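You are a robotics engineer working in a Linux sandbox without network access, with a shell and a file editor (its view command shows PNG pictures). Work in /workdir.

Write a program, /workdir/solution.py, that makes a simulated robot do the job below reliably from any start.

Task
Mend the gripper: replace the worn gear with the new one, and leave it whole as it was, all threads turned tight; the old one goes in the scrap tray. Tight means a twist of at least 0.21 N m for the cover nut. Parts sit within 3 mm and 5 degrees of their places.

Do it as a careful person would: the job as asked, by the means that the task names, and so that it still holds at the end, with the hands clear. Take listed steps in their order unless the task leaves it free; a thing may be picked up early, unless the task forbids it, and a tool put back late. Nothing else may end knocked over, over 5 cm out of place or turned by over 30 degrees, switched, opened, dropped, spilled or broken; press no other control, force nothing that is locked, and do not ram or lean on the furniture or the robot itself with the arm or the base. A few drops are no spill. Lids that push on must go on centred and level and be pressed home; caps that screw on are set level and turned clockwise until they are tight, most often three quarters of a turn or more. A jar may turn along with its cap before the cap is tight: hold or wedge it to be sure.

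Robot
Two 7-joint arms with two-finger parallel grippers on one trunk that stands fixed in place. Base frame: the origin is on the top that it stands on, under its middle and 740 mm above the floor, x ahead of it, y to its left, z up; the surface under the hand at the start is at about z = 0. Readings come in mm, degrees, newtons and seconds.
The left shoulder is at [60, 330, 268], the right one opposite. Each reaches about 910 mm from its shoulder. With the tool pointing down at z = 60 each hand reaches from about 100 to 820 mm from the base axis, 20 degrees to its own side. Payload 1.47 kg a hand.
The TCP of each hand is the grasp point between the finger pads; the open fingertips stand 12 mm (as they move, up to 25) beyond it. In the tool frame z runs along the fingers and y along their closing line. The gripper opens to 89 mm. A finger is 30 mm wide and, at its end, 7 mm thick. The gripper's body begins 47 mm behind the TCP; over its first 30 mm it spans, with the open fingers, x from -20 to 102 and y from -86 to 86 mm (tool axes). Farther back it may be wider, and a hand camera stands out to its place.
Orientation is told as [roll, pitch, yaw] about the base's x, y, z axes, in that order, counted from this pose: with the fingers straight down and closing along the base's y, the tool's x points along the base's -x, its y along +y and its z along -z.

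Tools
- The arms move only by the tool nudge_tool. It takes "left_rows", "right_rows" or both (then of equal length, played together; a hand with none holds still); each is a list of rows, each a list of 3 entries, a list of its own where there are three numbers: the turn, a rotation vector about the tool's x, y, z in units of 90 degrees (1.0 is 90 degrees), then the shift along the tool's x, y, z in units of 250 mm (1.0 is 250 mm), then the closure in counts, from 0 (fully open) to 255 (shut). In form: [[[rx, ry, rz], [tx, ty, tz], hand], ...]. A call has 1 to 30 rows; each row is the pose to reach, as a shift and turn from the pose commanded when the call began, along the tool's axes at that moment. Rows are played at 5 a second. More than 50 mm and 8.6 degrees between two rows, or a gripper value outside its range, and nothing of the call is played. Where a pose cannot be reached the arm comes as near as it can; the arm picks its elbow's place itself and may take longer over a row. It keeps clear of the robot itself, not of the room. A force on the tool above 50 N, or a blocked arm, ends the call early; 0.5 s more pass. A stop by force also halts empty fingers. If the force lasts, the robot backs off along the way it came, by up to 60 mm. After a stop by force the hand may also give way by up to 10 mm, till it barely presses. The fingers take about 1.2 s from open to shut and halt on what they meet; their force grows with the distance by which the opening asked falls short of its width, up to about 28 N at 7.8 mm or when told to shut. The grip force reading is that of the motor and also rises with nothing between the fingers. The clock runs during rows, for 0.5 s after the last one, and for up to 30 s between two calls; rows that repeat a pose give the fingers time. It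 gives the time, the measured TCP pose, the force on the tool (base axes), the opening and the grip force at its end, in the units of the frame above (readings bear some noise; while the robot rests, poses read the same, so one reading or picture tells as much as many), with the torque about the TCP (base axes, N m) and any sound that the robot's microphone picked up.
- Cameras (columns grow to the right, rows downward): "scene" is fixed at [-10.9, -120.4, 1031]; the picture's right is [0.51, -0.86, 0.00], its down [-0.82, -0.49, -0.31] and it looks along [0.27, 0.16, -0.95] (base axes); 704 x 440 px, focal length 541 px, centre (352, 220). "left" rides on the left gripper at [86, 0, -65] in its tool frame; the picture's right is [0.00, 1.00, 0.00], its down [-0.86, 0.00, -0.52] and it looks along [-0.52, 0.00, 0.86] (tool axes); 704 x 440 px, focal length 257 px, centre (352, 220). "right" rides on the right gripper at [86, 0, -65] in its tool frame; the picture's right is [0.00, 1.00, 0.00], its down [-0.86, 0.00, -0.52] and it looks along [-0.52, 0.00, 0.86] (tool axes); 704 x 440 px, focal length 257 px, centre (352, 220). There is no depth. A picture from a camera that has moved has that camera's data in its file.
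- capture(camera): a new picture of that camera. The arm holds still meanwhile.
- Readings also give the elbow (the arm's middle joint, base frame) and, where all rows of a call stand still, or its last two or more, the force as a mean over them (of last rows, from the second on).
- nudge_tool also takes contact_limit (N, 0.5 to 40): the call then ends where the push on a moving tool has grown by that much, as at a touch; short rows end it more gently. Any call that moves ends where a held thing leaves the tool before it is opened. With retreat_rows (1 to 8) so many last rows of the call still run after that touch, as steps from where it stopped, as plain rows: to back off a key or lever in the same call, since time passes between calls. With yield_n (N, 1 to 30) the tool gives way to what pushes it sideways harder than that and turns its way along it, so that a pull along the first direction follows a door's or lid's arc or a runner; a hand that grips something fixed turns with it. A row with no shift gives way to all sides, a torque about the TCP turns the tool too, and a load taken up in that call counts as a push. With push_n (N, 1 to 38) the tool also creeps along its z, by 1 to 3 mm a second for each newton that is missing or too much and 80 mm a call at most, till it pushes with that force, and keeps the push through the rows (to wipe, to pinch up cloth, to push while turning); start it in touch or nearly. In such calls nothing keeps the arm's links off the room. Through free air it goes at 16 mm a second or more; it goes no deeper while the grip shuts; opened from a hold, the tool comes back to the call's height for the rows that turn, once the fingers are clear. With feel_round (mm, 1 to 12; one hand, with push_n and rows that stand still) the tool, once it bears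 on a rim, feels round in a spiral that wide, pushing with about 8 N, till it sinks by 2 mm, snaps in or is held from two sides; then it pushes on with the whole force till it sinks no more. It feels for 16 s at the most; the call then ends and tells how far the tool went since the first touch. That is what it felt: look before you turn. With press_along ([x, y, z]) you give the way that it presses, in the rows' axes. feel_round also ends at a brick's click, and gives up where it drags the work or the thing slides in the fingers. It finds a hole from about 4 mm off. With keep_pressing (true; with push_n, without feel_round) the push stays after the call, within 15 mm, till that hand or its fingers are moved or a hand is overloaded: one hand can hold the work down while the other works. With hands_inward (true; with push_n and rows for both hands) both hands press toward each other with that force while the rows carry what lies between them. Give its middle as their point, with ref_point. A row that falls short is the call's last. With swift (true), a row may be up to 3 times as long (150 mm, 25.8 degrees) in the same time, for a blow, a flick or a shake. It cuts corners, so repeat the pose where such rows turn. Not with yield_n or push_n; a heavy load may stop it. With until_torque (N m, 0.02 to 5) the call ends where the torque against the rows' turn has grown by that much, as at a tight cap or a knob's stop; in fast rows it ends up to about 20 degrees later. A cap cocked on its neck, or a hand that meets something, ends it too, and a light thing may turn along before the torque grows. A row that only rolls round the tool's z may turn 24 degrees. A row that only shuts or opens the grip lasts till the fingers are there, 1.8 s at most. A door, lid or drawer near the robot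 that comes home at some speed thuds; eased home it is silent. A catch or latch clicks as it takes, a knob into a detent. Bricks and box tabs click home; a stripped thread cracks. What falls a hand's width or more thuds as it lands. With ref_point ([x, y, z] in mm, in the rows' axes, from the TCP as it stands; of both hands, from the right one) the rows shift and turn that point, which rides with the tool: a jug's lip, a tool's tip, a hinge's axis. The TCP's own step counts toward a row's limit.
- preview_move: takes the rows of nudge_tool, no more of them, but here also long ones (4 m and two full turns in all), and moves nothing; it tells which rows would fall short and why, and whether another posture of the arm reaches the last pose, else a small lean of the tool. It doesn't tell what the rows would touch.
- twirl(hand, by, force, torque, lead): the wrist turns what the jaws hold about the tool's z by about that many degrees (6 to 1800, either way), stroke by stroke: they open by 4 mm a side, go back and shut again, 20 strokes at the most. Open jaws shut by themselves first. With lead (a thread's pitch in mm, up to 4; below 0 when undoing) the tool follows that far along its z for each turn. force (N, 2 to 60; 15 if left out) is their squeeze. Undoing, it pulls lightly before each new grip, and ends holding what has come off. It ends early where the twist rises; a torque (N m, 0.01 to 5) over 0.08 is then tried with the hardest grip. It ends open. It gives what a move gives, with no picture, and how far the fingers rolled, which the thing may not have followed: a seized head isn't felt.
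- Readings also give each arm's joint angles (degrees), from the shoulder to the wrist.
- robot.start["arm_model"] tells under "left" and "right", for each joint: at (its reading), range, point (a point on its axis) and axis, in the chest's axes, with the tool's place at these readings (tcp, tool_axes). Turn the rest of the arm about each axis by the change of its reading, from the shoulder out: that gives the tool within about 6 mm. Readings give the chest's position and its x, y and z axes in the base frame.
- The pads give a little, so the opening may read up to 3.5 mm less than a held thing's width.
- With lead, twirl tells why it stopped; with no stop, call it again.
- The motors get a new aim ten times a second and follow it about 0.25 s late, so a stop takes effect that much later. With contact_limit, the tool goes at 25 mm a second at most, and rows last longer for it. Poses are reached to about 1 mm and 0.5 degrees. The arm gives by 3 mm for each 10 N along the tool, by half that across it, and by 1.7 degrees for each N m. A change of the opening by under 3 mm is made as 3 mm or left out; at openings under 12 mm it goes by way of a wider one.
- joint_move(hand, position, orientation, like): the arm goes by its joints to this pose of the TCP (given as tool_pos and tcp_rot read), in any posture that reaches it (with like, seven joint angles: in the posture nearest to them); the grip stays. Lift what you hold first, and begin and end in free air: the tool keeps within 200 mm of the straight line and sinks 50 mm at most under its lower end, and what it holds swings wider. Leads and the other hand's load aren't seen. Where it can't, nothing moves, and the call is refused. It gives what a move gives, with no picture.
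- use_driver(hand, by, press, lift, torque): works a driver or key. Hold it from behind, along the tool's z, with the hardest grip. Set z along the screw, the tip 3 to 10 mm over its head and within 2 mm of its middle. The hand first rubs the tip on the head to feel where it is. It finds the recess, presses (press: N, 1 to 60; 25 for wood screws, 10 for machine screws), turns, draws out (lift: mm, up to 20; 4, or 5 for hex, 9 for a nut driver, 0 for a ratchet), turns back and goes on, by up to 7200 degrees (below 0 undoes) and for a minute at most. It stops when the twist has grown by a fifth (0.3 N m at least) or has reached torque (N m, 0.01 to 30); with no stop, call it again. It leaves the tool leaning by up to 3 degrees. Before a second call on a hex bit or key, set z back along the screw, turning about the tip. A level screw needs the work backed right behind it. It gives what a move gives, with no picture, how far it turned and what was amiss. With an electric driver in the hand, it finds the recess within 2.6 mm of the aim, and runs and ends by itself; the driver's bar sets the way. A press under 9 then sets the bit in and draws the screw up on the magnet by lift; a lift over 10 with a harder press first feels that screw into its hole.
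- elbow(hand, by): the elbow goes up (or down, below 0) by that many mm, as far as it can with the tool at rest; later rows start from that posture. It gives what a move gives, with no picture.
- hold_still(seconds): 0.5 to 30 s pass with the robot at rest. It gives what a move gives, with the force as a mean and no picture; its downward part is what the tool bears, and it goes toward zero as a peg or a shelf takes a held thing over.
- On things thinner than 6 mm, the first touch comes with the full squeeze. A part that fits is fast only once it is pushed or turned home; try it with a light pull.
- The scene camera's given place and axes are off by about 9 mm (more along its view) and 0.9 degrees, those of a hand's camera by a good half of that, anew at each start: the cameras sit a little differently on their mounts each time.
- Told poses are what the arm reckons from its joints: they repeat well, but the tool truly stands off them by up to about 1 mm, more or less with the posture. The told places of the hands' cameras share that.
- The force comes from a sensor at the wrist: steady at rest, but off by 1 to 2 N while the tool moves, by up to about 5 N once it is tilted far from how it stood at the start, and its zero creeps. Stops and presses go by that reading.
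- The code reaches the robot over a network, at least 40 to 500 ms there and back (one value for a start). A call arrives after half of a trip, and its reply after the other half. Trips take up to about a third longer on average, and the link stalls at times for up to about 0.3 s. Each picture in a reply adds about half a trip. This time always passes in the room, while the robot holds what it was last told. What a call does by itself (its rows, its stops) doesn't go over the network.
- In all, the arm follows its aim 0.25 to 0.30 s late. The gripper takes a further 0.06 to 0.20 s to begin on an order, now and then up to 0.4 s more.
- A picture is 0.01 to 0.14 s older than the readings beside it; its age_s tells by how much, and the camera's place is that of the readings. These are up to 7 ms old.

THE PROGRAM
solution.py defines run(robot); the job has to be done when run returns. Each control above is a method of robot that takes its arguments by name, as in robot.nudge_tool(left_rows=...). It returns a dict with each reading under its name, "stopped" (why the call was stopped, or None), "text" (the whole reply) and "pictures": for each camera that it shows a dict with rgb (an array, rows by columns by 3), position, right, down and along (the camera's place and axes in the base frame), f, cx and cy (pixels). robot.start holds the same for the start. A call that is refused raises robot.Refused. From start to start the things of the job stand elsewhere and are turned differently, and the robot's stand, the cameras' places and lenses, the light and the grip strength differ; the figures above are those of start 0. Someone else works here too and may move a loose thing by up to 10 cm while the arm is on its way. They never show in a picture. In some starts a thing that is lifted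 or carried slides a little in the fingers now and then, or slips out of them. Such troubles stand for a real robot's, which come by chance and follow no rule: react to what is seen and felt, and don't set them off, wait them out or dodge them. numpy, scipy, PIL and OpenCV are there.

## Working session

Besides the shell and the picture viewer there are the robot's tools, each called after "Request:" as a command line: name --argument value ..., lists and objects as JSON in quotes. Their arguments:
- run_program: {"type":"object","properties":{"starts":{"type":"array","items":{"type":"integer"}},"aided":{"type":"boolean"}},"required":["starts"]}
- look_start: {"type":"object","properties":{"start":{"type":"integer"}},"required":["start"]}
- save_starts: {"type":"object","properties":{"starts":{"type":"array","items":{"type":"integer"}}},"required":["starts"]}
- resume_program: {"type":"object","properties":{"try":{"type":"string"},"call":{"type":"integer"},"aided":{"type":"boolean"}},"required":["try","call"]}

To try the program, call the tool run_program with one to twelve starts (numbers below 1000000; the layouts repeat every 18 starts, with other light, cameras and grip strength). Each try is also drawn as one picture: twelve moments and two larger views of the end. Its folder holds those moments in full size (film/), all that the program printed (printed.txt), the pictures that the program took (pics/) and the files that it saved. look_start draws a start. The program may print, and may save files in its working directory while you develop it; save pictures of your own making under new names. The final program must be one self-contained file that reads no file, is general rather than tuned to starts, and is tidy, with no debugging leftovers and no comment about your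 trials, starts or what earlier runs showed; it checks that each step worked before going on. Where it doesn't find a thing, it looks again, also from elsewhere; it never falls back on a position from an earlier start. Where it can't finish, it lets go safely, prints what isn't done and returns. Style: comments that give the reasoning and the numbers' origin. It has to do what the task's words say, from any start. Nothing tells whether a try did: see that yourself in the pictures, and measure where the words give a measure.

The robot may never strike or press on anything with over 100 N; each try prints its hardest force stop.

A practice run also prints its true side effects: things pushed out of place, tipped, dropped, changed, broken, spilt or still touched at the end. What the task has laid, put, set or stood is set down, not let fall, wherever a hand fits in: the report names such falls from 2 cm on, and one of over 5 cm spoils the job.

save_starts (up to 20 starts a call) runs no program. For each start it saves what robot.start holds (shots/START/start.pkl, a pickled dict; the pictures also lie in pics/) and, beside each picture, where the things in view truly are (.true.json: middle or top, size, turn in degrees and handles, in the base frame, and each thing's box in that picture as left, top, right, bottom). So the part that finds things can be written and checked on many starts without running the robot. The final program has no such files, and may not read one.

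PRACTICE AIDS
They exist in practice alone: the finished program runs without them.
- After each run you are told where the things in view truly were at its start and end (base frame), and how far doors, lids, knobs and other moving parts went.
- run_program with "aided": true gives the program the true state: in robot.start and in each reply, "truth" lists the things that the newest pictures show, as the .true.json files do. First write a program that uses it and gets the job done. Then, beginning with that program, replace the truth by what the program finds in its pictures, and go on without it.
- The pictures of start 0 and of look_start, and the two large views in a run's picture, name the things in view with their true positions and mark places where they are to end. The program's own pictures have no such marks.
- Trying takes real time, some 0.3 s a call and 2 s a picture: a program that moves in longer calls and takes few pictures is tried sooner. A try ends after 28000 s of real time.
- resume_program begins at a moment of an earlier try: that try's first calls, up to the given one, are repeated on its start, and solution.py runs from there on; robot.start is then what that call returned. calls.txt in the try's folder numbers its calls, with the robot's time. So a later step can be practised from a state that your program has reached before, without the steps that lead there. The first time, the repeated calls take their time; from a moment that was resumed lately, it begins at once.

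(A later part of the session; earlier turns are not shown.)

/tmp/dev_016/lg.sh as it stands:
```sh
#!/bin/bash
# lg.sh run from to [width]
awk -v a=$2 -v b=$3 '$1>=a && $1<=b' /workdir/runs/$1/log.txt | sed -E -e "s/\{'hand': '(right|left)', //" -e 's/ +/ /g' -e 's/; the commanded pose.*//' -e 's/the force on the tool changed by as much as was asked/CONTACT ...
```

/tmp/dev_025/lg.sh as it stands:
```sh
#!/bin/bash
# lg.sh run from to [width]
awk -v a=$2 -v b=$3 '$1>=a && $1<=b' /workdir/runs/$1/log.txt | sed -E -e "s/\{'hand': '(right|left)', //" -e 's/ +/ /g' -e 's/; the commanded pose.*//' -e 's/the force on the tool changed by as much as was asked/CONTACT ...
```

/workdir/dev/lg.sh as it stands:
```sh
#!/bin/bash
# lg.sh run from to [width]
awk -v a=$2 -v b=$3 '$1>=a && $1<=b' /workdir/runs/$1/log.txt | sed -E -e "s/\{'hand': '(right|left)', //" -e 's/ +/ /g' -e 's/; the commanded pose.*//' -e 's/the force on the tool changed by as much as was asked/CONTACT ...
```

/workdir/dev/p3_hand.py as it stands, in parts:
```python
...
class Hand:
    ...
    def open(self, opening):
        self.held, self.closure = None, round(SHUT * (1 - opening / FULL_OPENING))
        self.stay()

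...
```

Request:
run_program --starts '[76,77,78,79,80,81,82,83,84,85,86,87]'

```text
start 76: the program ran to its end; ended at 1159 s after 206 calls; force stops 0; side effects: none; picture: runs/036_start76/film.png
truly, at the start (base frame, mm): short jaw middle [216.0, 102.0, 46.0], turned -90.0 degrees; long jaw middle [237.0, 137.0, 46.0], turned -90.0 degrees; new gear middle [322.0, 532.0, 11.0], turned -122.0 degrees; gripper cover middle [275.0, 120.0, 60.0], turned -90.0 degrees; cover nut middle [275.0, 182.0, 63.0], turned -90.0 degrees; cover nut middle [275.0, 58.0, 63.0], turned -90.0 degrees; grip scrap top [235.0, -260.0, 4.0], turned -90.0 degrees; gripper leaflet middle [527.0, 45.0, 133.0], turned -92.0 degrees
truly, at the end (base frame, mm): short jaw middle [216.0, 102.0, 46.0], turned -90.0 degrees; long jaw middle [237.0, 137.0, 46.0], turned -90.0 degrees; new gear middle [275.0, 120.0, 50.0], turned -91.0 degrees; gripper cover middle [275.0, 120.0, 60.0], turned -90.0 degrees; cover nut middle [275.0, 182.0, 62.0], turned 75.0 degrees; cover nut middle [275.0, 58.0, 62.0], turned -33.0 degrees; worn gear middle [237.0, -260.0, 15.0], turned -131.0 degrees; grip scrap top [235.0, -260.0, 4.0], turned -90.0 degrees; gripper leaflet middle [527.0, 45.0, 133.0], turned -92.0 degrees
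calls 206 t 1159.0

start 77: the program ran to its end; ended at 1100 s after 222 calls; force stops 0; side effects: none; picture: runs/036_start77/film.png
truly, at the start (base frame, mm): short jaw middle [216.0, 102.0, 46.0], turned -90.0 degrees; long jaw middle [237.0, 137.0, 46.0], turned -90.0 degrees; new gear middle [333.0, 354.0, 11.0], turned 125.0 degrees; gripper cover middle [275.0, 120.0, 60.0], turned -90.0 degrees; cover nut middle [275.0, 182.0, 63.0], turned -90.0 degrees; cover nut middle [275.0, 58.0, 63.0], turned -90.0 degrees; grip scrap top [235.0, -260.0, 4.0], turned -90.0 degrees; gripper leaflet middle [551.0, 0.0, 133.0], turned -93.0 degrees
truly, at the end (base frame, mm): short jaw middle [216.0, 102.0, 46.0], turned -90.0 degrees; long jaw middle [237.0, 137.0, 46.0], turned -90.0 degrees; new gear middle [275.0, 120.0, 50.0], turned -180.0 degrees; gripper cover middle [275.0, 120.0, 60.0], turned -90.0 degrees; cover nut middle [275.0, 182.0, 62.0], turned 59.0 degrees; cover nut middle [275.0, 58.0, 62.0], turned -38.0 degrees; worn gear middle [234.0, -258.0, 15.0], turned -130.0 degrees; grip scrap top [235.0, -260.0, 4.0], turned -90.0 degrees; gripper leaflet middle [551.0, 0.0, 133.0], turned -93.0 degrees
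calls 222 t 1100.1

start 78: the program ran to its end; ended at 1180 s after 216 calls; force stops 0; side effects: none; picture: runs/036_start78/film.png
truly, at the start (base frame, mm): short jaw middle [216.0, 102.0, 46.0], turned -90.0 degrees; long jaw middle [237.0, 137.0, 46.0], turned -90.0 degrees; new gear middle [265.0, 478.0, 11.0], turned -93.0 degrees; gripper cover middle [275.0, 120.0, 60.0], turned -90.0 degrees; cover nut middle [275.0, 182.0, 63.0], turned -90.0 degrees; cover nut middle [275.0, 58.0, 63.0], turned -90.0 degrees; grip scrap top [235.0, -260.0, 4.0], turned -90.0 degrees; gripper leaflet middle [513.0, 62.0, 133.0], turned -81.0 degrees
truly, at the end (base frame, mm): short jaw middle [216.0, 102.0, 46.0], turned -90.0 degrees; long jaw middle [237.0, 137.0, 46.0], turned -90.0 degrees; new gear middle [275.0, 119.0, 50.0], turned -60.0 degrees; gripper cover middle [275.0, 120.0, 60.0], turned -90.0 degrees; cover nut middle [275.0, 182.0, 62.0], turned 82.0 degrees; cover nut middle [275.0, 58.0, 62.0], turned -47.0 degrees; worn gear middle [236.0, -260.0, 15.0], turned -132.0 degrees; grip scrap top [236.0, -260.0, 4.0], turned -90.0 degrees; gripper leaflet middle [513.0, 62.0, 133.0], turned -81.0 degrees
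calls 216 t 1179.6

start 79: the program ran to its end; ended at 1147 s after 205 calls; force stops 0; side effects: none; picture: runs/036_start79/film.png
truly, at the start (base frame, mm): short jaw middle [216.0, 102.0, 46.0], turned -90.0 degrees; long jaw middle [237.0, 137.0, 46.0], turned -90.0 degrees; gripper cover middle [275.0, 120.0, 60.0], turned -90.0 degrees; cover nut middle [275.0, 182.0, 63.0], turned -90.0 degrees; cover nut middle [275.0, 58.0, 63.0], turned -90.0 degrees; grip scrap top [235.0, -260.0, 4.0], turned -90.0 degrees; gripper leaflet middle [512.0, -12.0, 133.0], turned -101.0 degrees
truly, at the end (base frame, mm): short jaw middle [216.0, 102.0, 46.0], turned -90.0 degrees; long jaw middle [237.0, 137.0, 46.0], turned -90.0 degrees; new gear middle [275.0, 120.0, 50.0], turned 148.0 degrees; gripper cover middle [275.0, 120.0, 60.0], turned -90.0 degrees; cover nut middle [275.0, 182.0, 62.0], turned 11.0 degrees; cover nut middle [275.0, 58.0, 62.0], turned -49.0 degrees; worn gear middle [236.0, -260.0, 15.0], turned -132.0 degrees; grip scrap top [235.0, -260.0, 4.0], turned -90.0 degrees; gripper leaflet middle [512.0, -12.0, 133.0], turned -101.0 degrees
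calls 205 t 1146.8

start 80: the program ran to its end; ended at 1030 s after 191 calls; force stops 0; side effects: none; picture: runs/036_start80/film.png
truly, at the start (base frame, mm): short jaw middle [216.0, 103.0, 46.0], turned -90.0 degrees; long jaw middle [236.0, 137.0, 46.0], turned -90.0 degrees; new gear middle [272.0, 245.0, 11.0], turned -80.0 degrees; gripper cover middle [275.0, 120.0, 60.0], turned -90.0 degrees; cover nut middle [275.0, 182.0, 63.0], turned -90.0 degrees; cover nut middle [275.0, 58.0, 63.0], turned -90.0 degrees; grip scrap top [235.0, -260.0, 4.0], turned -90.0 degrees; gripper leaflet middle [510.0, 209.0, 133.0], turned -76.0 degrees; scrap tray middle [235.0, -260.0, 15.0], turned -90.0 degrees
truly, at the end (base frame, mm): short jaw middle [216.0, 103.0, 46.0], turned -90.0 degrees; long jaw middle [236.0, 137.0, 46.0], turned -90.0 degrees; new gear middle [275.0, 120.0, 50.0], turned -90.0 degrees; gripper cover middle [275.0, 120.0, 60.0], turned -90.0 degrees; cover nut middle [275.0, 182.0, 62.0], turned -58.0 degrees; cover nut middle [275.0, 58.0, 62.0], turned -172.0 degrees; worn gear middle [236.0, -259.0, 15.0], turned -130.0 degrees; grip scrap top [235.0, -260.0, 4.0], turned -90.0 degrees; gripper leaflet middle [510.0, 209.0, 133.0], turned -76.0 degrees
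calls 191 t 1029.4

start 81: the program ran to its end; ended at 1131 s after 235 calls; force stops 0; side effects: none; picture: runs/036_start81/film.png
truly, at the start (base frame, mm): short jaw middle [316.0, 102.0, 46.0], turned -90.0 degrees; long jaw middle [337.0, 137.0, 46.0], turned -90.0 degrees; new gear middle [256.0, 338.0, 11.0], turned 20.0 degrees; gripper cover middle [375.0, 120.0, 60.0], turned -90.0 degrees; cover nut middle [375.0, 182.0, 63.0], turned -90.0 degrees; cover nut middle [375.0, 58.0, 63.0], turned -90.0 degrees; grip scrap top [335.0, -260.0, 4.0], turned -90.0 degrees; gripper leaflet middle [604.0, 234.0, 133.0], turned -74.0 degrees; scrap tray middle [335.0, -260.0, 15.0], turned -90.0 degrees
truly, at the end (base frame, mm): short jaw middle [316.0, 102.0, 46.0], turned -90.0 degrees; long jaw middle [337.0, 137.0, 46.0], turned -90.0 degrees; new gear middle [375.0, 120.0, 50.0], turned 0.0 degrees; gripper cover middle [374.0, 120.0, 60.0], turned -90.0 degrees; cover nut middle [375.0, 182.0, 62.0], turned -88.0 degrees; cover nut middle [375.0, 58.0, 62.0], turned -26.0 degrees; worn gear middle [335.0, -260.0, 15.0], turned -131.0 degrees; grip scrap top [335.0, -260.0, 4.0], turned -90.0 degrees; gripper leaflet middle [604.0, 234.0, 133.0], turned -74.0 degrees
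calls 235 t 1131.1

start 82: the program ran to its end; ended at 1176 s after 217 calls; force stops 0; side effects: none; picture: runs/036_start82/film.png
truly, at the start (base frame, mm): short jaw middle [216.0, 102.0, 46.0], turned -90.0 degrees; new gear middle [365.0, 341.0, 11.0], turned 43.0 degrees; gripper cover middle [275.0, 120.0, 60.0], turned -90.0 degrees; cover nut middle [275.0, 182.0, 63.0], turned -90.0 degrees; cover nut middle [275.0, 58.0, 63.0], turned -90.0 degrees; grip scrap top [235.0, -260.0, 4.0], turned -90.0 degrees; gripper leaflet middle [548.0, 56.0, 133.0], turned -85.0 degrees; scrap tray middle [235.0, -260.0, 15.0], turned -90.0 degrees
truly, at the end (base frame, mm): short jaw middle [216.0, 102.0, 46.0], turned -90.0 degrees; long jaw middle [237.0, 137.0, 46.0], turned -90.0 degrees; new gear middle [275.0, 120.0, 50.0], turned 119.0 degrees; gripper cover middle [275.0, 120.0, 60.0], turned -90.0 degrees; cover nut middle [275.0, 182.0, 62.0], turned 82.0 degrees; cover nut middle [275.0, 58.0, 62.0], turned -48.0 degrees; worn gear middle [236.0, -260.0, 15.0], turned -130.0 degrees; grip scrap top [235.0, -260.0, 4.0], turned -90.0 degrees; gripper leaflet middle [548.0, 56.0, 133.0], turned -85.0 degrees
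calls 217 t 1175.8

start 83: the program ran to its end; ended at 1016 s after 185 calls; force stops 0; side effects: none; picture: runs/036_start83/film.png
truly, at the start (base frame, mm): short jaw middle [316.0, 102.0, 46.0], turned -90.0 degrees; long jaw middle [337.0, 137.0, 46.0], turned -90.0 degrees; new gear middle [201.0, 129.0, 11.0], turned 149.0 degrees; gripper cover middle [375.0, 120.0, 60.0], turned -90.0 degrees; cover nut middle [375.0, 182.0, 63.0], turned -90.0 degrees; cover nut middle [375.0, 58.0, 63.0], turned -90.0 degrees; grip scrap top [335.0, -260.0, 4.0], turned -90.0 degrees; gripper leaflet middle [612.0, 53.0, 133.0], turned -94.0 degrees; scrap tray middle [335.0, -260.0, 15.0], turned -90.0 degrees
truly, at the end (base frame, mm): short jaw middle [316.0, 102.0, 46.0], turned -90.0 degrees; long jaw middle [337.0, 137.0, 46.0], turned -90.0 degrees; new gear middle [375.0, 120.0, 50.0], turned 59.0 degrees; gripper cover middle [375.0, 120.0, 60.0], turned -90.0 degrees; cover nut middle [375.0, 182.0, 62.0], turned 73.0 degrees; cover nut middle [375.0, 58.0, 62.0], turned -153.0 degrees; worn gear middle [335.0, -260.0, 15.0], turned -131.0 degrees; grip scrap top [335.0, -260.0, 4.0], turned -90.0 degrees; gripper leaflet middle [612.0, 53.0, 133.0], turned -94.0 degrees
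calls 185 t 1015.9

start 84: the program ran to its end; ended at 1133 s after 236 calls; force stops 0; side effects: none; picture: runs/036_start84/film.png
truly, at the start (base frame, mm): short jaw middle [316.0, 102.0, 46.0], turned -90.0 degrees; long jaw middle [337.0, 137.0, 46.0], turned -90.0 degrees; new gear middle [397.0, 278.0, 11.0], turned 144.0 degrees; gripper cover middle [375.0, 120.0, 60.0], turned -90.0 degrees; cover nut middle [375.0, 182.0, 63.0], turned -90.0 degrees; cover nut middle [375.0, 58.0, 63.0], turned -90.0 degrees; grip scrap top [335.0, -260.0, 4.0], turned -90.0 degrees; gripper leaflet middle [590.0, 6.0, 133.0], turned -110.0 degrees; scrap tray middle [335.0, -260.0, 15.0], turned -90.0 degrees
truly, at the end (base frame, mm): short jaw middle [316.0, 102.0, 46.0], turned -90.0 degrees; long jaw middle [337.0, 137.0, 46.0], turned -90.0 degrees; new gear middle [375.0, 120.0, 50.0], turned 150.0 degrees; gripper cover middle [375.0, 120.0, 60.0], turned -90.0 degrees; cover nut middle [375.0, 182.0, 62.0], turned -105.0 degrees; cover nut middle [375.0, 58.0, 62.0], turned -30.0 degrees; worn gear middle [335.0, -261.0, 15.0], turned -130.0 degrees; grip scrap top [335.0, -260.0, 4.0], turned -90.0 degrees; gripper leaflet middle [590.0, 6.0, 133.0], turned -110.0 degrees
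calls 236 t 1133.4

start 85: the program ran to its end; ended at 555 s after 91 calls; force stops 0; side effects: none; picture: runs/036_start85/film.png
truly, at the start (base frame, mm): short jaw middle [166.0, 153.0, 46.0], turned -90.0 degrees; long jaw middle [186.0, 187.0, 46.0], turned -90.0 degrees; new gear middle [218.0, 417.0, 11.0], turned 174.0 degrees; gripper cover middle [225.0, 170.0, 60.0], turned -90.0 degrees; cover nut middle [225.0, 232.0, 63.0], turned -90.0 degrees; cover nut middle [225.0, 108.0, 63.0], turned -90.0 degrees; grip scrap top [185.0, -210.0, 4.0], turned -90.0 degrees; gripper leaflet middle [440.0, 273.0, 133.0], turned -81.0 degrees
truly, at the end (base frame, mm): short jaw middle [166.0, 153.0, 46.0], turned -90.0 degrees; long jaw middle [186.0, 187.0, 46.0], turned -90.0 degrees; new gear middle [223.0, 31.0, 11.0], turned 83.0 degrees; gripper cover middle [225.0, 170.0, 60.0], turned -90.0 degrees; cover nut middle [259.0, 214.0, 63.0], turned -18.0 degrees; cover nut middle [276.0, -14.0, 8.0], turned -19.0 degrees; grip scrap top [185.0, -210.0, 4.0], turned -90.0 degrees; gripper leaflet middle [462.0, 269.0, 133.0], turned -76.0 degrees; scrap tray middle [185.0, -210.0, 15.0], turned -90.0 degrees
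Stopped: the right arm's way is not free (stopped in row 3 (right hand): the force on the tool changed by as much as was asked; the commanded pose now lies on the row's line, as far along as the tool got). Not done: take off the second nut, take off the cover, scrap the worn gear, put in the new gear, check the jaws, put on the cover, screw on the first nut, screw on the second nut.
calls 91 t 554.7

start 86: the program ran to its end; ended at 1066 s after 204 calls; force stops 0; side effects: none; picture: runs/036_start86/film.png
truly, at the start (base frame, mm): short jaw middle [316.0, 102.0, 46.0], turned -90.0 degrees; long jaw middle [337.0, 137.0, 46.0], turned -90.0 degrees; new gear middle [268.0, 311.0, 11.0], turned -1.0 degrees; gripper cover middle [375.0, 120.0, 60.0], turned -90.0 degrees; cover nut middle [375.0, 182.0, 63.0], turned -90.0 degrees; cover nut middle [375.0, 58.0, 63.0], turned -90.0 degrees; grip scrap top [335.0, -260.0, 4.0], turned -90.0 degrees; scrap tray middle [335.0, -260.0, 15.0], turned -90.0 degrees; gripper leaflet middle [609.0, 114.0, 133.0], turned -87.0 degrees
truly, at the end (base frame, mm): short jaw middle [316.0, 102.0, 46.0], turned -90.0 degrees; long jaw middle [337.0, 137.0, 46.0], turned -90.0 degrees; new gear middle [375.0, 120.0, 50.0], turned -30.0 degrees; gripper cover middle [375.0, 119.0, 60.0], turned -90.0 degrees; cover nut middle [375.0, 182.0, 62.0], turned 70.0 degrees; cover nut middle [375.0, 58.0, 62.0], turned -31.0 degrees; worn gear middle [335.0, -260.0, 15.0], turned -130.0 degrees; grip scrap top [335.0, -260.0, 4.0], turned -90.0 degrees; gripper leaflet middle [609.0, 114.0, 133.0], turned -87.0 degrees
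calls 204 t 1066.1

start 87: the program ran to its end; ended at 1255 s after 225 calls; force stops 0; side effects: none; picture: runs/036_start87/film.png
truly, at the start (base frame, mm): short jaw middle [216.0, 152.0, 46.0], turned -90.0 degrees; long jaw middle [237.0, 187.0, 46.0], turned -90.0 degrees; new gear middle [253.0, 401.0, 11.0], turned 114.0 degrees; gripper cover middle [275.0, 170.0, 60.0], turned -90.0 degrees; cover nut middle [275.0, 232.0, 63.0], turned -90.0 degrees; cover nut middle [275.0, 108.0, 63.0], turned -90.0 degrees; grip scrap top [235.0, -210.0, 4.0], turned -90.0 degrees; gripper leaflet middle [516.0, 267.0, 133.0], turned -82.0 degrees; scrap tray middle [235.0, -210.0, 15.0], turned -90.0 degrees
truly, at the end (base frame, mm): short jaw middle [216.0, 152.0, 46.0], turned -90.0 degrees; long jaw middle [237.0, 187.0, 46.0], turned -90.0 degrees; new gear middle [275.0, 170.0, 50.0], turned 60.0 degrees; gripper cover middle [275.0, 170.0, 60.0], turned -90.0 degrees; cover nut middle [275.0, 232.0, 62.0], turned 29.0 degrees; cover nut middle [275.0, 108.0, 62.0], turned 115.0 degrees; worn gear middle [237.0, -217.0, 15.0], turned -123.0 degrees; grip scrap top [235.0, -210.0, 4.0], turned -90.0 degrees; gripper leaflet middle [516.0, 267.0, 133.0], turned -82.0 degrees
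calls 225 t 1255.1
```

```bash
cd /workdir && python3 dev/sum.py 036; dev/lg.sh 036_start85 55 95 260
```

```text
036_start76 g 25.5 -880 -880 -560H -870 -870 -600 1070 1050 40T 20T 862 1054 244 20T 21T
      25:bring_near 71:pull_off
036_start77 g 28.5 -870 -880 -560H -870 -870 -600H 1050 1050 81T 1T 1060 1060 63T 1T
      23:bring_near 58:retrieve 60:hunt 87:retrieve 89:hunt
036_start78 g 28.4 -870 -880 -560H -871 -870 -588 1050 1050 81T 0T 1060 1060 41T 21T
      25:bring_near 71:pull_off 160:grip=False
036_start79 g 28.7 -870 -880 -560H -870 -870 -581 1050 1050 81T 80T 1060 1060 41T 17T
      25:bring_near 71:pull_off
036_start80 g 28.6 -880 -920 -380H -870 -870 -510H 1050 1050 80T 10T 1060 1060 80T 17T
      135:grip=False
036_start81 g 25.4 -870 -910 -550H -910 -900 -530H 1050 1060 82T 1T 1080 1080 21T 1T
      25:bring_near 117:grip=False 119:find=False 119:bring_near
036_start82 g 28.6 -870 -880 -560H -910 -910 -370H 1090 900 170 51T 1T 1071 870 219 11T 18T
      25:bring_near
036_start83 g 28.3 -910 -910 -370H -910 -900 -530H 1060 1060 40T 21T 1080 1080 120 80T 21T
      
036_start84 g 28.5 -870 -910 -550H -910 -900 -530 1050 1060 62T 10T 1080 1080 1T 11T
      23:bring_near 72:pull_off 121:grip=False 123:find=False 123:bring_near
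036_start85 g 28.5 -870 -910 -550H -910 -910 -370H
      24:bring_near 75:retrieve 77:hunt 86:hunt 88:! hunt GiveUp("the right arm's way is not free (stopped in row 3 (right hand): the force on the tool changed by as much as was asked; the commanded pose now lies on the row's line, as far along as the tool got)")
036_start86 g 28.7 -870 -910 -550H -910 -900 -360H 1050 1060 62T 10T 1080 1080 11T 21T
      23:bring_near
036_start87 g 22.6 -870 -910 -560 -910 -900 -530 910 890 360 48T 21T 789 793 578 21T 1T
      25:bring_near 58:pull_off 78:pull_off
 55 273.2 . nudge r 25r p [224.6, 107.9, 88.3] [0.0, 0.0, -83.3] w 41.6 g 0.0 F [-0.1, -0.8, 0.5] Tz 0.0 e 542 q [38, 14, 32, 128, -11, 41, -19] 
 56 275.1 . nudge r 5r p [225.1, 108.0, 88.1] [-0.1, 0.0, -110.5] w 41.6 g 0.1 F [-0.3, -0.9, 0.3] Tz 0.01 e 543 q [41, 13, 29, 128, -9, 41, 7] 
 57 312.6 . twirl r 0r 'by': -560.0, 'force': 40, 'lead': -1.0} p [224.2, 108.2, 93.5] [-0.4, -0.2, 79.7] w 26.4 g 27.9 F [0.2, -0.8, -0.5] Tz 0.01 e 530 q [10, 22, 61, 127, -28, 46, -170] fingers rolled: -550.0 | strokes: 4 | stopped: it has come off its thre
 57 312.6 > put_aside (right) 
 57 312.6 > lift_out (right) 
 58 315.0 . nudge r 8r {'contact_limit': 15} p [224.1, 108.0, 112.1] [-0.4, -0.2, 79.8] w 26.4 g 28.0 F [0.1, -0.7, -0.4] Tz 0.0 e 528 q [2, 24, 70, 126, -31, 50, -168] 
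 58 315.0 > lay_down (right,0.00) 
 58 315.0 > free_spot (first nut,right,0.00) 
 58 315.0 < free_spot [276. -14. 0. 0. 0. 0.1]
 58 315.0 > carry (right,[276. -14. 0. 0. 0. 0.1],340.65,0.00) 
 59 319.8 . nudge r 16r p [276.9, -14.2, 66.4] [-0.1, -0.2, -19.4] w 26.4 g 27.6 F [0.1, -0.7, 0.0] Tz 0.0 e 560 q [-7, 2, 62, 146, -4, 33, -102] 
 59 319.8 > lower (right,0) 
 60 321.9 . nudge r 6r {'contact_limit': 5} p [276.2, -14.2, 42.3] [-0.1, -0.1, -19.4] w 26.4 g 27.9 F [-0.1, -0.6, -0.1] Tz 0.02 e 552 q [-3, 10, 57, 147, -17, 29, -92] 
 61 324.6 . nudge r 11r {'contact_limit': 3.5} p [276.4, -13.8, 28.3] [-0.1, -0.1, -19.4] w 26.4 g 27.9 F [-0.2, -0.7, 0.3] Tz 0.01 e 546 q [0, 13, 52, 146, -23, 28, -88] stop@9: CONTACT
 61 324.6 < lower 0.10
 61 324.6 > let_go (right,first nut) 
 62 326.2 . nudge r 2r p [276.3, -13.9, 28.3] [-0.1, -0.1, -19.4] w 46.8 g 0.1 F [-0.1, -0.8, 0.2] Tz 0.0 e 546 q [0, 13, 52, 146, -23, 28, -88] 
 63 328.3 . nudge r 6r p [276.4, -13.9, 115.0] [-0.1, -0.2, -19.4] w 46.8 g 0.2 F [0.0, -0.7, 0.4] Tz 0.0 e 560 q [-4, -12, 60, 144, 15, 43, -116] 
 63 328.3 > unscrew (second nut) 
 63 328.3 > reach_for (right,second nut,253.70) 
 64 329.6 . nudge r 2r p [276.4, -13.9, 114.8] [-0.1, -0.1, -19.4] w 46.8 g 0.0 F [0.1, -0.6, 0.3] Tz 0.0 e 560 q [-4, -12, 60, 144, 15, 43, -116] 
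 65 333.3 . nudge r 14r p [223.4, 232.0, 115.1] [0.1, 0.0, -106.1] w 46.8 g 0.0 F [0.3, -1.1, 0.6] Tz -0.01 e 483 q [41, 36, 41, 96, -27, 58, 17] 
 66 335.7 . nudge r 8r {'contact_limit': 8} p [223.6, 231.5, 83.3] [0.1, 0.0, -106.0] w 46.8 g 0.0 F [0.0, -1.0, 0.6] Tz 0.02 e 473 q [42, 38, 39, 98, -29, 55, 18] 
 66 335.7 < reach_for True
 67 404.0 . twirl r 0r 'by': -1800.0, 'force': 40, 'lead': -1.0} p [224.3, 232.3, 86.0] [-0.6, 0.0, 83.9] w 42.0 g 0.1 F [0.0, -1.2, 0.7] Tz 0.01 e 444 q [30, 48, 58, 96, -46, 63, -163] fingers rolled: -910.0 | strokes: 6
 67 404.0 > centre_on_nut (second nut,57.53) 
 68 409.9 . nudge r 25r p [224.0, 232.0, 85.6] [-0.2, -0.1, -79.0] w 42.0 g 0.0 F [0.2, -0.8, 0.6] Tz 0.01 e 482 q [49, 35, 29, 98, -20, 53, -14] 
 69 411.8 . nudge r 5r p [224.8, 231.8, 86.0] [0.0, 0.0, -106.3] w 42.0 g 0.1 F [0.5, -1.1, 0.5] Tz 0.01 e 486 q [53, 34, 24, 98, -17, 52, 11] 
 70 479.9 . twirl r 0r 'by': -1430.0, 'force': 40, 'lead': -1.0} p [224.7, 232.2, 89.2] [-0.1, -0.6, 84.1] w 42.0 g 0.0 F [0.4, -1.0, 0.6] Tz 0.01 e 451 q [30, 46, 56, 97, -43, 60, -165] fingers rolled: -910.0 | strokes: 6
 70 479.9 > centre_on_nut (second nut,60.06) 
 71 485.8 . nudge r 25r p [224.0, 232.1, 87.9] [-0.1, -0.2, -79.2] w 42.0 g 0.1 F [0.2, -1.0, 0.5] Tz 0.01 e 484 q [51, 34, 27, 98, -18, 53, -15] 
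 72 487.7 . nudge r 5r p [224.6, 232.2, 88.4] [0.2, 0.0, -106.2] w 42.0 g 0.0 F [0.4, -0.6, 0.6] Tz 0.01 e 488 q [55, 33, 22, 98, -15, 52, 10] 
 73 511.1 . twirl r 0r 'by': -520.0, 'force': 40, 'lead': -1.0} p [225.1, 231.7, 94.5] [0.2, -0.1, 83.6] w 26.4 g 27.8 F [0.6, -0.9, -0.5] Tz 0.0 e 452 q [30, 46, 56, 96, -42, 62, -165] fingers rolled: -370.0 | strokes: 3 | stopped: it has come off its thread 
 73 511.1 > put_aside (right) 
 73 511.1 > lift_out (right) 
 74 513.3 . nudge r 7r {'contact_limit': 15} p [224.8, 231.4, 112.2] [0.2, -0.1, 83.6] w 26.4 g 28.0 F [0.4, -1.1, -0.3] Tz 0.01 e 459 q [30, 44, 57, 95, -40, 63, -166] 
 74 513.3 > lay_down (right,0.00) 
 74 513.3 > free_spot (second nut,right,0.00) 
 74 513.3 < free_spot [186. -26. 0. 0. 0. -0.]
 74 513.3 > carry (right,[186. -26. 0. 0. 0. -0.],367.49,0.00) 
 75 515.7 . nudge r 21r p [248.5, 138.3, 112.5] [0.1, -0.5, 65.0] w 0.0 g 13.2 F [0.5, -1.2, 0.5] Tz 0.02 e 512 q [11, 29, 63, 117, -33, 53, -154] stop@6: the held thing left the tool
 75 515.7 ! carry Dropped()
 75 515.7 ! lay_down Dropped()
 75 515.7 > retrieve (right) 
 76 517.0 . nudge r 2r p [248.4, 138.0, 114.9] [0.1, -0.5, 65.0] w 0.0 g 17.0 F [0.2, -1.1, 0.2] Tz 0.0 e 513 q [10, 29, 63, 117, -33, 53, -154] 
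 76 517.0 > salvage (right,second nut) 
 77 519.5 . nudge r 2r p [248.3, 138.1, 114.8] [0.1, -0.4, 65.0] w 88.8 g 0.0 F [0.1, -1.2, 0.2] Tz 0.01 e 512 q [10, 29, 63, 117, -33, 53, -154] 
 77 519.5 > hunt (right,second nut) 
 78 521.1 . nudge r 3r p [247.9, 138.2, 170.4] [0.1, -0.5, 65.0] w 88.8 g 0.1 F [0.3, -1.0, 0.2] Tz 0.01 e 528 q [5, 24, 69, 114, -26, 59, -158] 
 79 527.0 . nudge r 25r p [248.3, 137.6, 170.0] [0.1, -0.1, -99.6] w 88.8 g 0.0 F [0.4, -0.8, 0.5] Tz 0.01 e 544 q [29, 13, 42, 114, -11, 56, -5] 
 80 530.5 . nudge r 13r p [247.9, 138.1, 170.4] [0.0, -0.2, 178.1] w 88.8 g 0.0 F [0.1, -1.0, 0.2] Tz 0.0 e 546 q [38, 12, 32, 114, -7, 56, 75] 
 82 534.2 . nudge r 12r p [247.4, 138.2, 169.9] [0.0, 0.0, -111.9] w 88.8 g 0.1 F [0.2, -1.0, 0.6] Tz 0.01 e 545 q [31, 13, 39, 114, -10, 56, 7] 
 84 538.0 . nudge r 12r p [248.2, 138.2, 169.8] [0.2, 0.0, -42.0] w 88.8 g 0.2 F [0.6, -0.9, 0.3] Tz 0.01 e 543 q [23, 14, 48, 114, -13, 56, -61] 
 85 538.0 fit (shot81,shot83,shot85) ['NUT'] [257.82 213.98 49.75 -0.17 -1.26 0. ] d [ 0.19 -0.48 -0.25 -0.17 -1.26 0. ] sup 0.52 [ 5.3 2.75 0.2 0.13 0.32 -0.08]
 85 538.0 fit (shot81,shot83,shot85) ['NUT'] [264.39 215.87 66.69 8.83 -15.03 0. ] d [-0.68 -1.31 0.49 -1.17 4.97 0. ] sup 0.23 [ 5.3 2.75 0.2 0.13 0.32 -0.08]
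 85 538.0 fit (shot81,shot83,shot85) ['NUT'] [273.25 218.57 38.43 13.27 -44.03 0. ] d [ 0.55 -1.93 -1.2 -6.73 -4.03 0. ] sup 0.25 [ 5.3 2.75 0.2 0.13 0.32 -0.08]
 85 538.0 fit (shot81,shot83,shot85) ['NUT'] [220.4 172.27 31.2 1.71 8.3 0. ] d [ 0.55 0.81 0.96 1.71 -1.7 0. ] sup 0.18 [ 5.3 2.75 0.2 0.13 0.32 -0.08]
 85 538.0 fit (shot81,shot83,shot85) ['NUT'] [226.12 167.79 47.87 -30.12 -8.31 0. ] d [-0.16 0.29 0.5 -0.12 1.69 0. ] sup 0.12 [ 5.3 2.75 0.2 0.13 0.32 -0.08]
 85 538.0 fit (shot81,shot83,shot85) ['NUT'] [280.29 185.16 49.28 39.69 -21.47 0. ] d [-0.37 -1.37 -0.36 -0.31 -1.47 0. ] sup 0.12 [ 5.3 2.75 0.2 0.13 0.32 -0.08]
 85 538.0 fit_top None
 85 538.0 fit_body [586.34 40.18 13.75 -15.63 -88.63 0. ]
 85 538.0 < hunt [586.34 40.18 13.75 -15.63 -88.63 0. ]
 86 541.5 . nudge r 2r p [248.2, 138.1, 169.7] [0.2, 0.0, -42.0] w 88.8 g 0.0 F [0.5, -1.0, 0.3] Tz 0.01 e 543 q [23, 14, 48, 115, -13, 56, -61] 
 86 541.5 > hunt (right,second nut) 
 87 547.5 . nudge r 25r p [518.5, -13.1, 157.8] [1.3, 0.3, 155.8] w 88.8 g 0.1 F [-14.0, 8.2, -13.2] Tz 0.27 e 522 q [22, 22, 15, 101, -8, 59, 64] 
 88 549.1 . nudge r 12r {'contact_limit': 15} p [516.7, -13.3, 159.4] [2.3, -0.8, 154.1] w 88.8 g 0.0 F [0.1, -1.6, -0.9] Tz -0.03 e 520 q [22, 22, 15, 99, -7, 62, 65] stop@3: CONTACT
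 88 549.1 ! hunt GiveUp("the right arm's way is not free (stop@3: CONTACT
 88 549.1 ! salvage GiveUp("the right arm's way is not free (stop@3: CONTACT
 88 549.1 ! retrieve GiveUp("the right arm's way is not free (stop@3: CONTACT
 88 549.1 ! put_aside GiveUp("the right arm's way is not free (stop@3: CONTACT
 88 549.1 ! unscrew GiveUp("the right arm's way is not free (stop@3: CONTACT
 88 549.1 > stand_down () 
 89 550.3 . nudge r 2r p [516.6, -12.9, 159.5] [2.2, -0.8, 154.1] w 88.8 g 0.1 F [0.5, -1.4, 0.0] Tz 0.0 e 520 q [22, 22, 15, 100, -7, 61, 65] 
 90 552.9 . nudge r 6r p [487.9, -16.4, 186.7] [8.3, -14.6, 155.8] w 88.8 g 0.1 F [-9.8, -1.2, -23.6] Tz -0.31 e 508 q [20, 27, 16, 88, 1, 81, 59] stops so far: 1 | stop@6: the arm was blocked (hand on something outside)
 91 554.7 . nudge r 20r {'contact_limit': 15} p [486.8, -19.1, 187.5] [9.4, -15.1, 155.8] w 88.8 g 0.0 F [0.4, -1.0, -1.3] Tz -0.05 e 506 q [20, 27, 16, 87, 1, 83, 58] stops so far: 1 | stop@4: CONTACT
```

View /workdir/runs/036_start85/film.png

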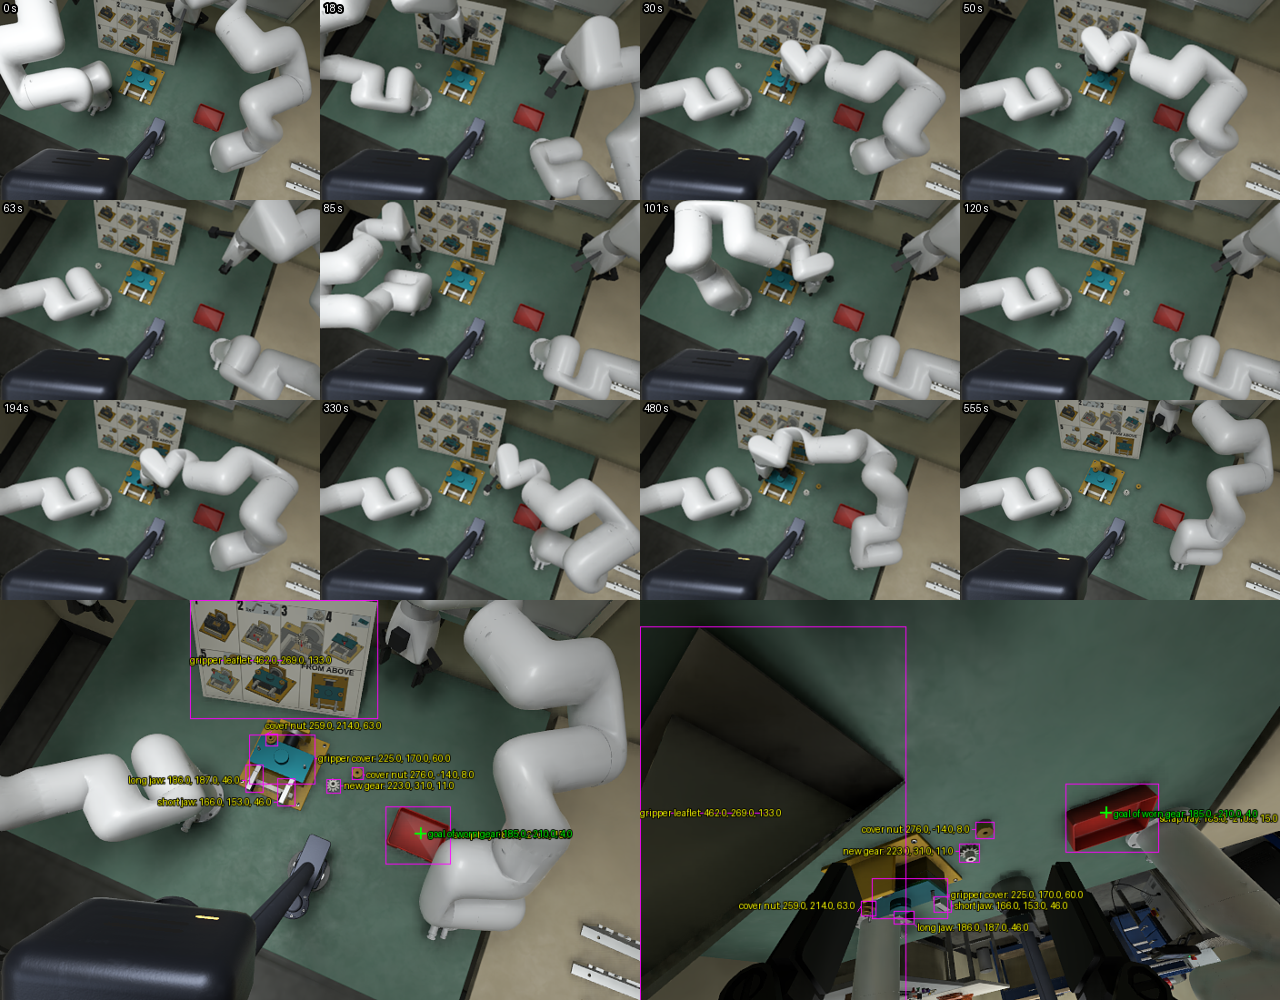

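```bash
cd /workdir && ls runs/036_start85/pics | tail -8; cat dev/offjob.py dev/off.py; python3 - <<'E'
from PIL import Image
import glob
fs=sorted(glob.glob('runs/036_start85/pics/*right.png'))[-3:]
print(fs)
im=Image.new('RGB',(1408,880))
for i,f in enumerate(fs): im.paste(Image.open(f),((i%2)*704,(i//2)*440))
im.save('/tmp/m85.png')
E
```

```text
047_left.json
047_left.png
107_right.json
107_right.png
109_right.json
109_right.png
112_right.json
112_right.png
exec(open('/workdir/dev/off.py').read())
exec(open('/workdir/dev/p3_hand.py').read()+open('/workdir/dev/p4_job.py').read())
def mkjob():
    st=pickle.load(open('/workdir/shots/0/start.pkl','rb'))
    return Job(types.SimpleNamespace(start=st))
# offline helpers
import sys,pickle,json,glob,types,time
import numpy as np
src=open('/workdir/dev/p1_base.py').read()+open('/workdir/dev/p2_vision.py').read()
exec(src)
np.set_printoptions(precision=2,suppress=True,linewidth=200)
import math
a_=math.asin(0.517)
class FakeHand:
    def __init__(s,side):
        s.side=side; s.mount=np.zeros(6); s.table_tint=None; s.camera_place=np.array([86.3,0,-64.5])
        s.camera_axes=np.array([[0,1,0],[-math.cos(a_),0,-math.sin(a_)],[-math.sin(a_),0,math.cos(a_)]]).T
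def mkshot(h,r):
    h.robot=types.SimpleNamespace(capture=lambda camera:{'pictures':{camera:r['pic']}})
    h.p,h.R,h.opening=r['p'],r['R'],r['w']
    s=Shot(h); s.raw=r['pic']['rgb']; return s
def draw(s,items,sc=2,crop=None):
    im=cv2.resize(s.raw,None,fx=sc,fy=sc,interpolation=cv2.INTER_CUBIC)
    for model,pose in items:
        e,px,_=s.trace(model,pose)
        for p in px: cv2.circle(im,tuple(((p+.5)*sc-.5).round().astype(int)),1,(255,0,255),-1)
    if crop is not None:
        c=((s.project(np.array(crop[0],float))+.5)*sc).astype(int); h=crop[1]
        im=cv2.getRectSubPix(im,(2*h,2*h),(float(c[0]),float(c[1])))
    return im
def mont(ims,cols,out='/tmp/m.png'):
    h=max(i.shape[0] for i in ims); w=max(i.shape[1] for i in ims)
    W=np.zeros((h*((len(ims)+cols-1)//cols),w*cols,3),np.uint8)
    for k,i in enumerate(ims): W[h*(k//cols):h*(k//cols)+i.shape[0],w*(k%cols):w*(k%cols)+i.shape[1]]=i
    cv2.imwrite(out,W[...,::-1])
def load(run):
    d='/workdir/runs/'+run
    rec=pickle.load(open(d+'/rec.pkl','rb'))
    files=sorted(f for f in glob.glob(d+'/pics/*.png') if '/000_' not in f)
    out=[]
    for r,f in zip(rec,files):
        r['pic']['rgb']=cv2.imread(f)[...,::-1].copy(); r['file']=f
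        h=FakeHand(r['side']); h.mount=r['mount']; h.table_tint=r['tint']; h.camera_place,h.camera_axes=r['cam']
        s=mkshot(h,r); s.r=r; out.append(s)
    return out
def true(s,name): return [t for t in (s.r['truth'] or []) if t['name']==name]
['runs/036_start85/pics/107_right.png', 'runs/036_start85/pics/109_right.png', 'runs/036_start85/pics/112_right.png']
```

View /tmp/m85.png

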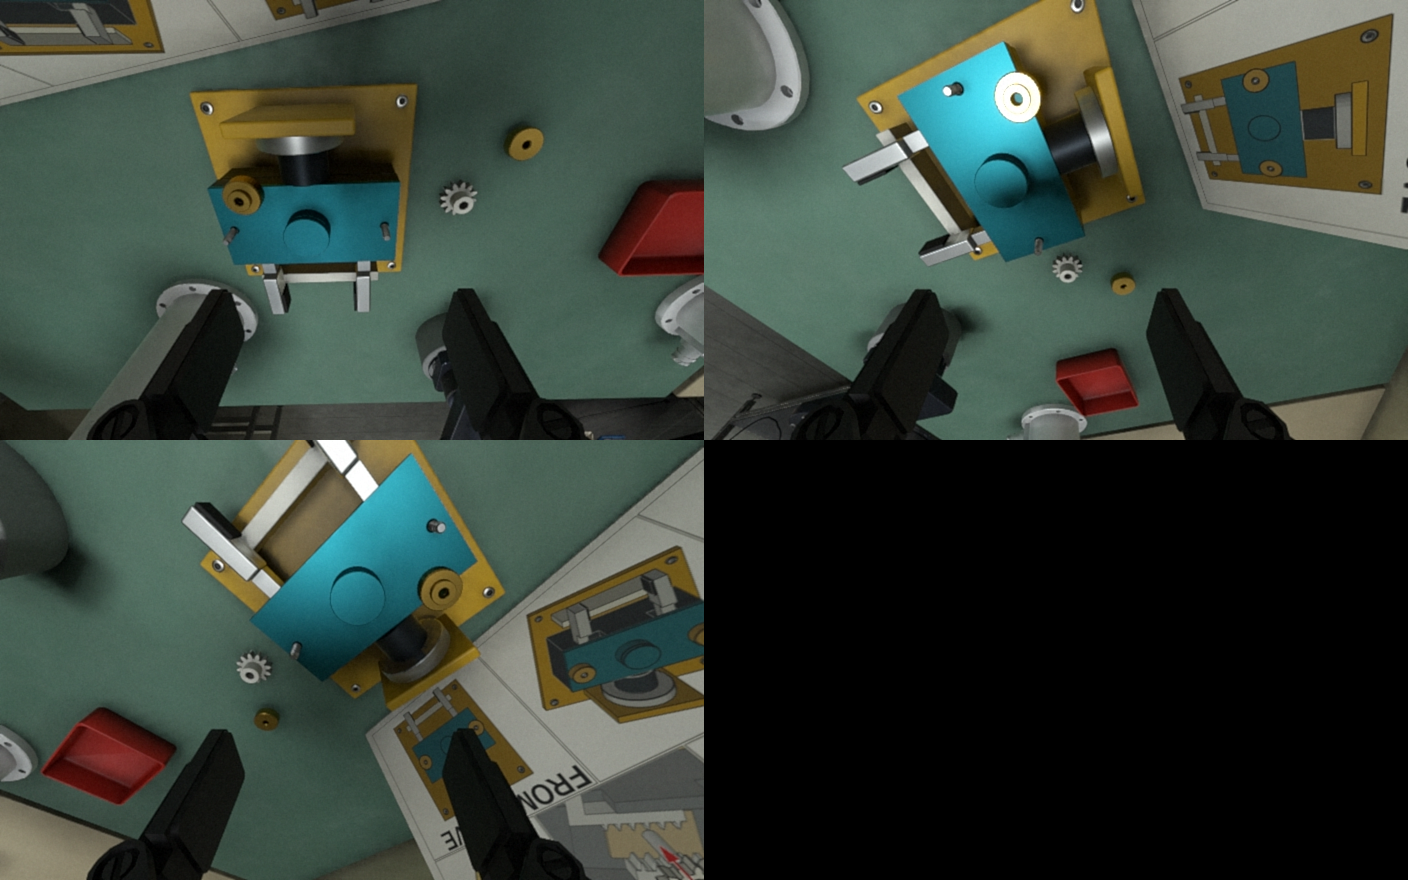

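```bash
cd /workdir && cat dev/p9_debug.py | sed -n 1,76p; grep -l "> hunt" runs/0[23]*/log.txt | wc -l; grep -h -B7 "fit_top" runs/036_start85/log.txt | head -3 | cut -c1-200
```

```text
# ======================= development harness (not part of the final file)
import pickle, traceback, functools, time as _time
np.set_printoptions(precision=2, suppress=True, linewidth=220)
_LOG = open("log.txt", "w"); _REC = []; _ST = {"t": 0, "depth": 0, "n": 0, "truth": None, "ctx": []}
def _log(*a):
    print(f"{_ST['n']:4d} {_ST['t']:6.1f}", "  " * _ST["depth"], *a, file=_LOG, flush=True)
def _fmt(x):
    if isinstance(x, (Hand,)): return x.side
    if isinstance(x, Thing): return x.name
    if isinstance(x, Shot): return f"shot{getattr(x,'n','')}"
    if isinstance(x, Model): return "model"
    if isinstance(x, (float, np.floating)): return f"{x:.2f}"
    if isinstance(x, (tuple, list)): return "(" + ",".join(_fmt(i) for i in x) + ")"
    return str(x)
class _Spy:
    def __init__(s, robot): s._r = robot; s.start = robot.start; s.Refused = robot.Refused
    def __getattr__(s, name):
        f = getattr(s._r, name)
        def call(**k):
            r = f(**k); _ST["n"] += 1; _ST["t"] = r.get("t", _ST["t"])
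            if name == "capture": _ST["truth"] = r.get("truth"); _ST["pic"] = r["pictures"][k["camera"]]; return r
            side = k.get("hand") or ("left" if "left_rows" in k else "right")
            extra = " | ".join(l for l in r["text"].split("\n") if not l.startswith(("left_", "right_", "chest", "t:", "right joints", "left joints", "truth")))
            opts = {a: b for a, b in k.items() if not a.endswith("_rows")}
            _log(f". {name[:5]} {side[0]} {len(k.get(side + '_rows', []))}r {opts or ''} p", r[side + "_tool_pos"], r[side + "_tcp_rot"], "w", r[side + "_gripper_width"],
                 "g", r[side + "_grip_force"], "F", r[side + "_contact_force"], "Tz", r[side + "_wrist_torque"][2], "e", round(r[side + "_elbow"][2]), "q", [round(q) for q in r[side + "_joint angles"]], extra[:260])
            return r
        return call
def _trace(cls, name):
    f = getattr(cls, name)
    @functools.wraps(f)
    def g(self, *a, **k):
        _log(f"> {name}", _fmt(a), k or ""); _ST["depth"] += 1; _ST["ctx"].append(name)
        try: r = f(self, *a, **k)
        except BaseException as e:
            _ST["depth"] -= 1; _ST["ctx"].pop(); _log(f"! {name}", repr(e)); raise
        _ST["depth"] -= 1; _ST["ctx"].pop()
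        if r is not None: _log(f"< {name}", _fmt(r))
        return r
    setattr(cls, name, g)
for _n, _f in list(vars(Job).items()):
    if callable(_f) and _n not in ("__init__", "overviews", "on_fixture", "from_fixture", "room", "rest_spot", "headroom", "sidestep", "lookout", "route", "within_tray", "held_pose", "stance", "home", "steps", "roomiest", "look", "measure", "note_grip"): _trace(Job, _n)
_shot_init = Shot.__init__
def _si(self, hand):
    _shot_init(self, hand); self.n = _ST["n"]
    pic = dict(_ST["pic"]); pic.pop("rgb")
    held = hand.held
    _REC.append(dict(n=self.n, side=hand.side, pic=pic, p=hand.p, R=hand.R, w=hand.opening, mount=hand.mount.copy(), tint=hand.table_tint, ctx=list(_ST["ctx"]),
                     cam=(hand.camera_place, hand.camera_axes), truth=_ST["truth"], held=held and (held.name, held.in_hand), fixture=_ST["job"].fixture,
                     poses={t.name: t.pose for t in _ST["job"].things}))
    if _ST["truth"]:
        _log("  TRUE", "; ".join(f"{t['name']} {t['centre']} z{t['foot_top_z'][0]} y{t['yaw']} t{t['tilt']}" for t in _ST["truth"] if "centre" in t and any(k in t["name"] for k in ("gear", "cover", "tray"))).replace(".0", ""))
Shot.__init__ = _si
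_job_init = Job.__init__
def _ji(self, robot): _job_init(self, robot); _ST["job"] = self
Job.__init__ = _ji
_fit = fit
def fit(shots, model, pose, spread, *a, **k):
    r = _fit(shots, model, pose, spread, *a, **k)
    _log("  fit", _fmt(shots), [n for n, m in globals().items() if m is model], r[0], "d", r[0] - pose, f"sup {r[2]:.2f}", r[1] if len(shots) > 1 else "")
    return r
def _wrap(name):
    f = globals()[name]
    def g(*a, **k):
        r = f(*a, **k); _log(" ", name, r); return r
    globals()[name] = g
_wrap("fit_top"); _wrap("fit_body")
_run = run
def run(robot):
    try: _run(_Spy(robot))
    except Exception:
        print(traceback.format_exc()[-900:]); _log(traceback.format_exc())
    pickle.dump(_REC, open("rec.pkl", "wb"))
    print("calls", _ST["n"], "t", _ST["t"])
43
  84  538.0            . nudge r 12r  p [248.2, 138.2, 169.8] [0.2, 0.0, -42.0] w 88.8 g 0.2 F [0.6, -0.9, 0.3] Tz 0.01 e 543 q [23, 14, 48, 114, -13, 56, -61] 
  85  538.0              fit (shot81,shot83,shot85) ['NUT'] [257.82 213.98  49.75  -0.17  -1.26   0.  ] d [ 0.19 -0.48 -0.25 -0.17 -1.26  0.  ] sup 0.52 [ 5.3   2.75  0.2   0.13  0.32 -0.08]
  85  538.0              fit (shot81,shot83,shot85) ['NUT'] [264.39 215.87  66.69   8.83 -15.03   0.  ] d [-0.68 -1.31  0.49 -1.17  4.97  0.  ] sup 0.23 [ 5.3   2.75  0.2   0.13  0.32 -0.08]
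```

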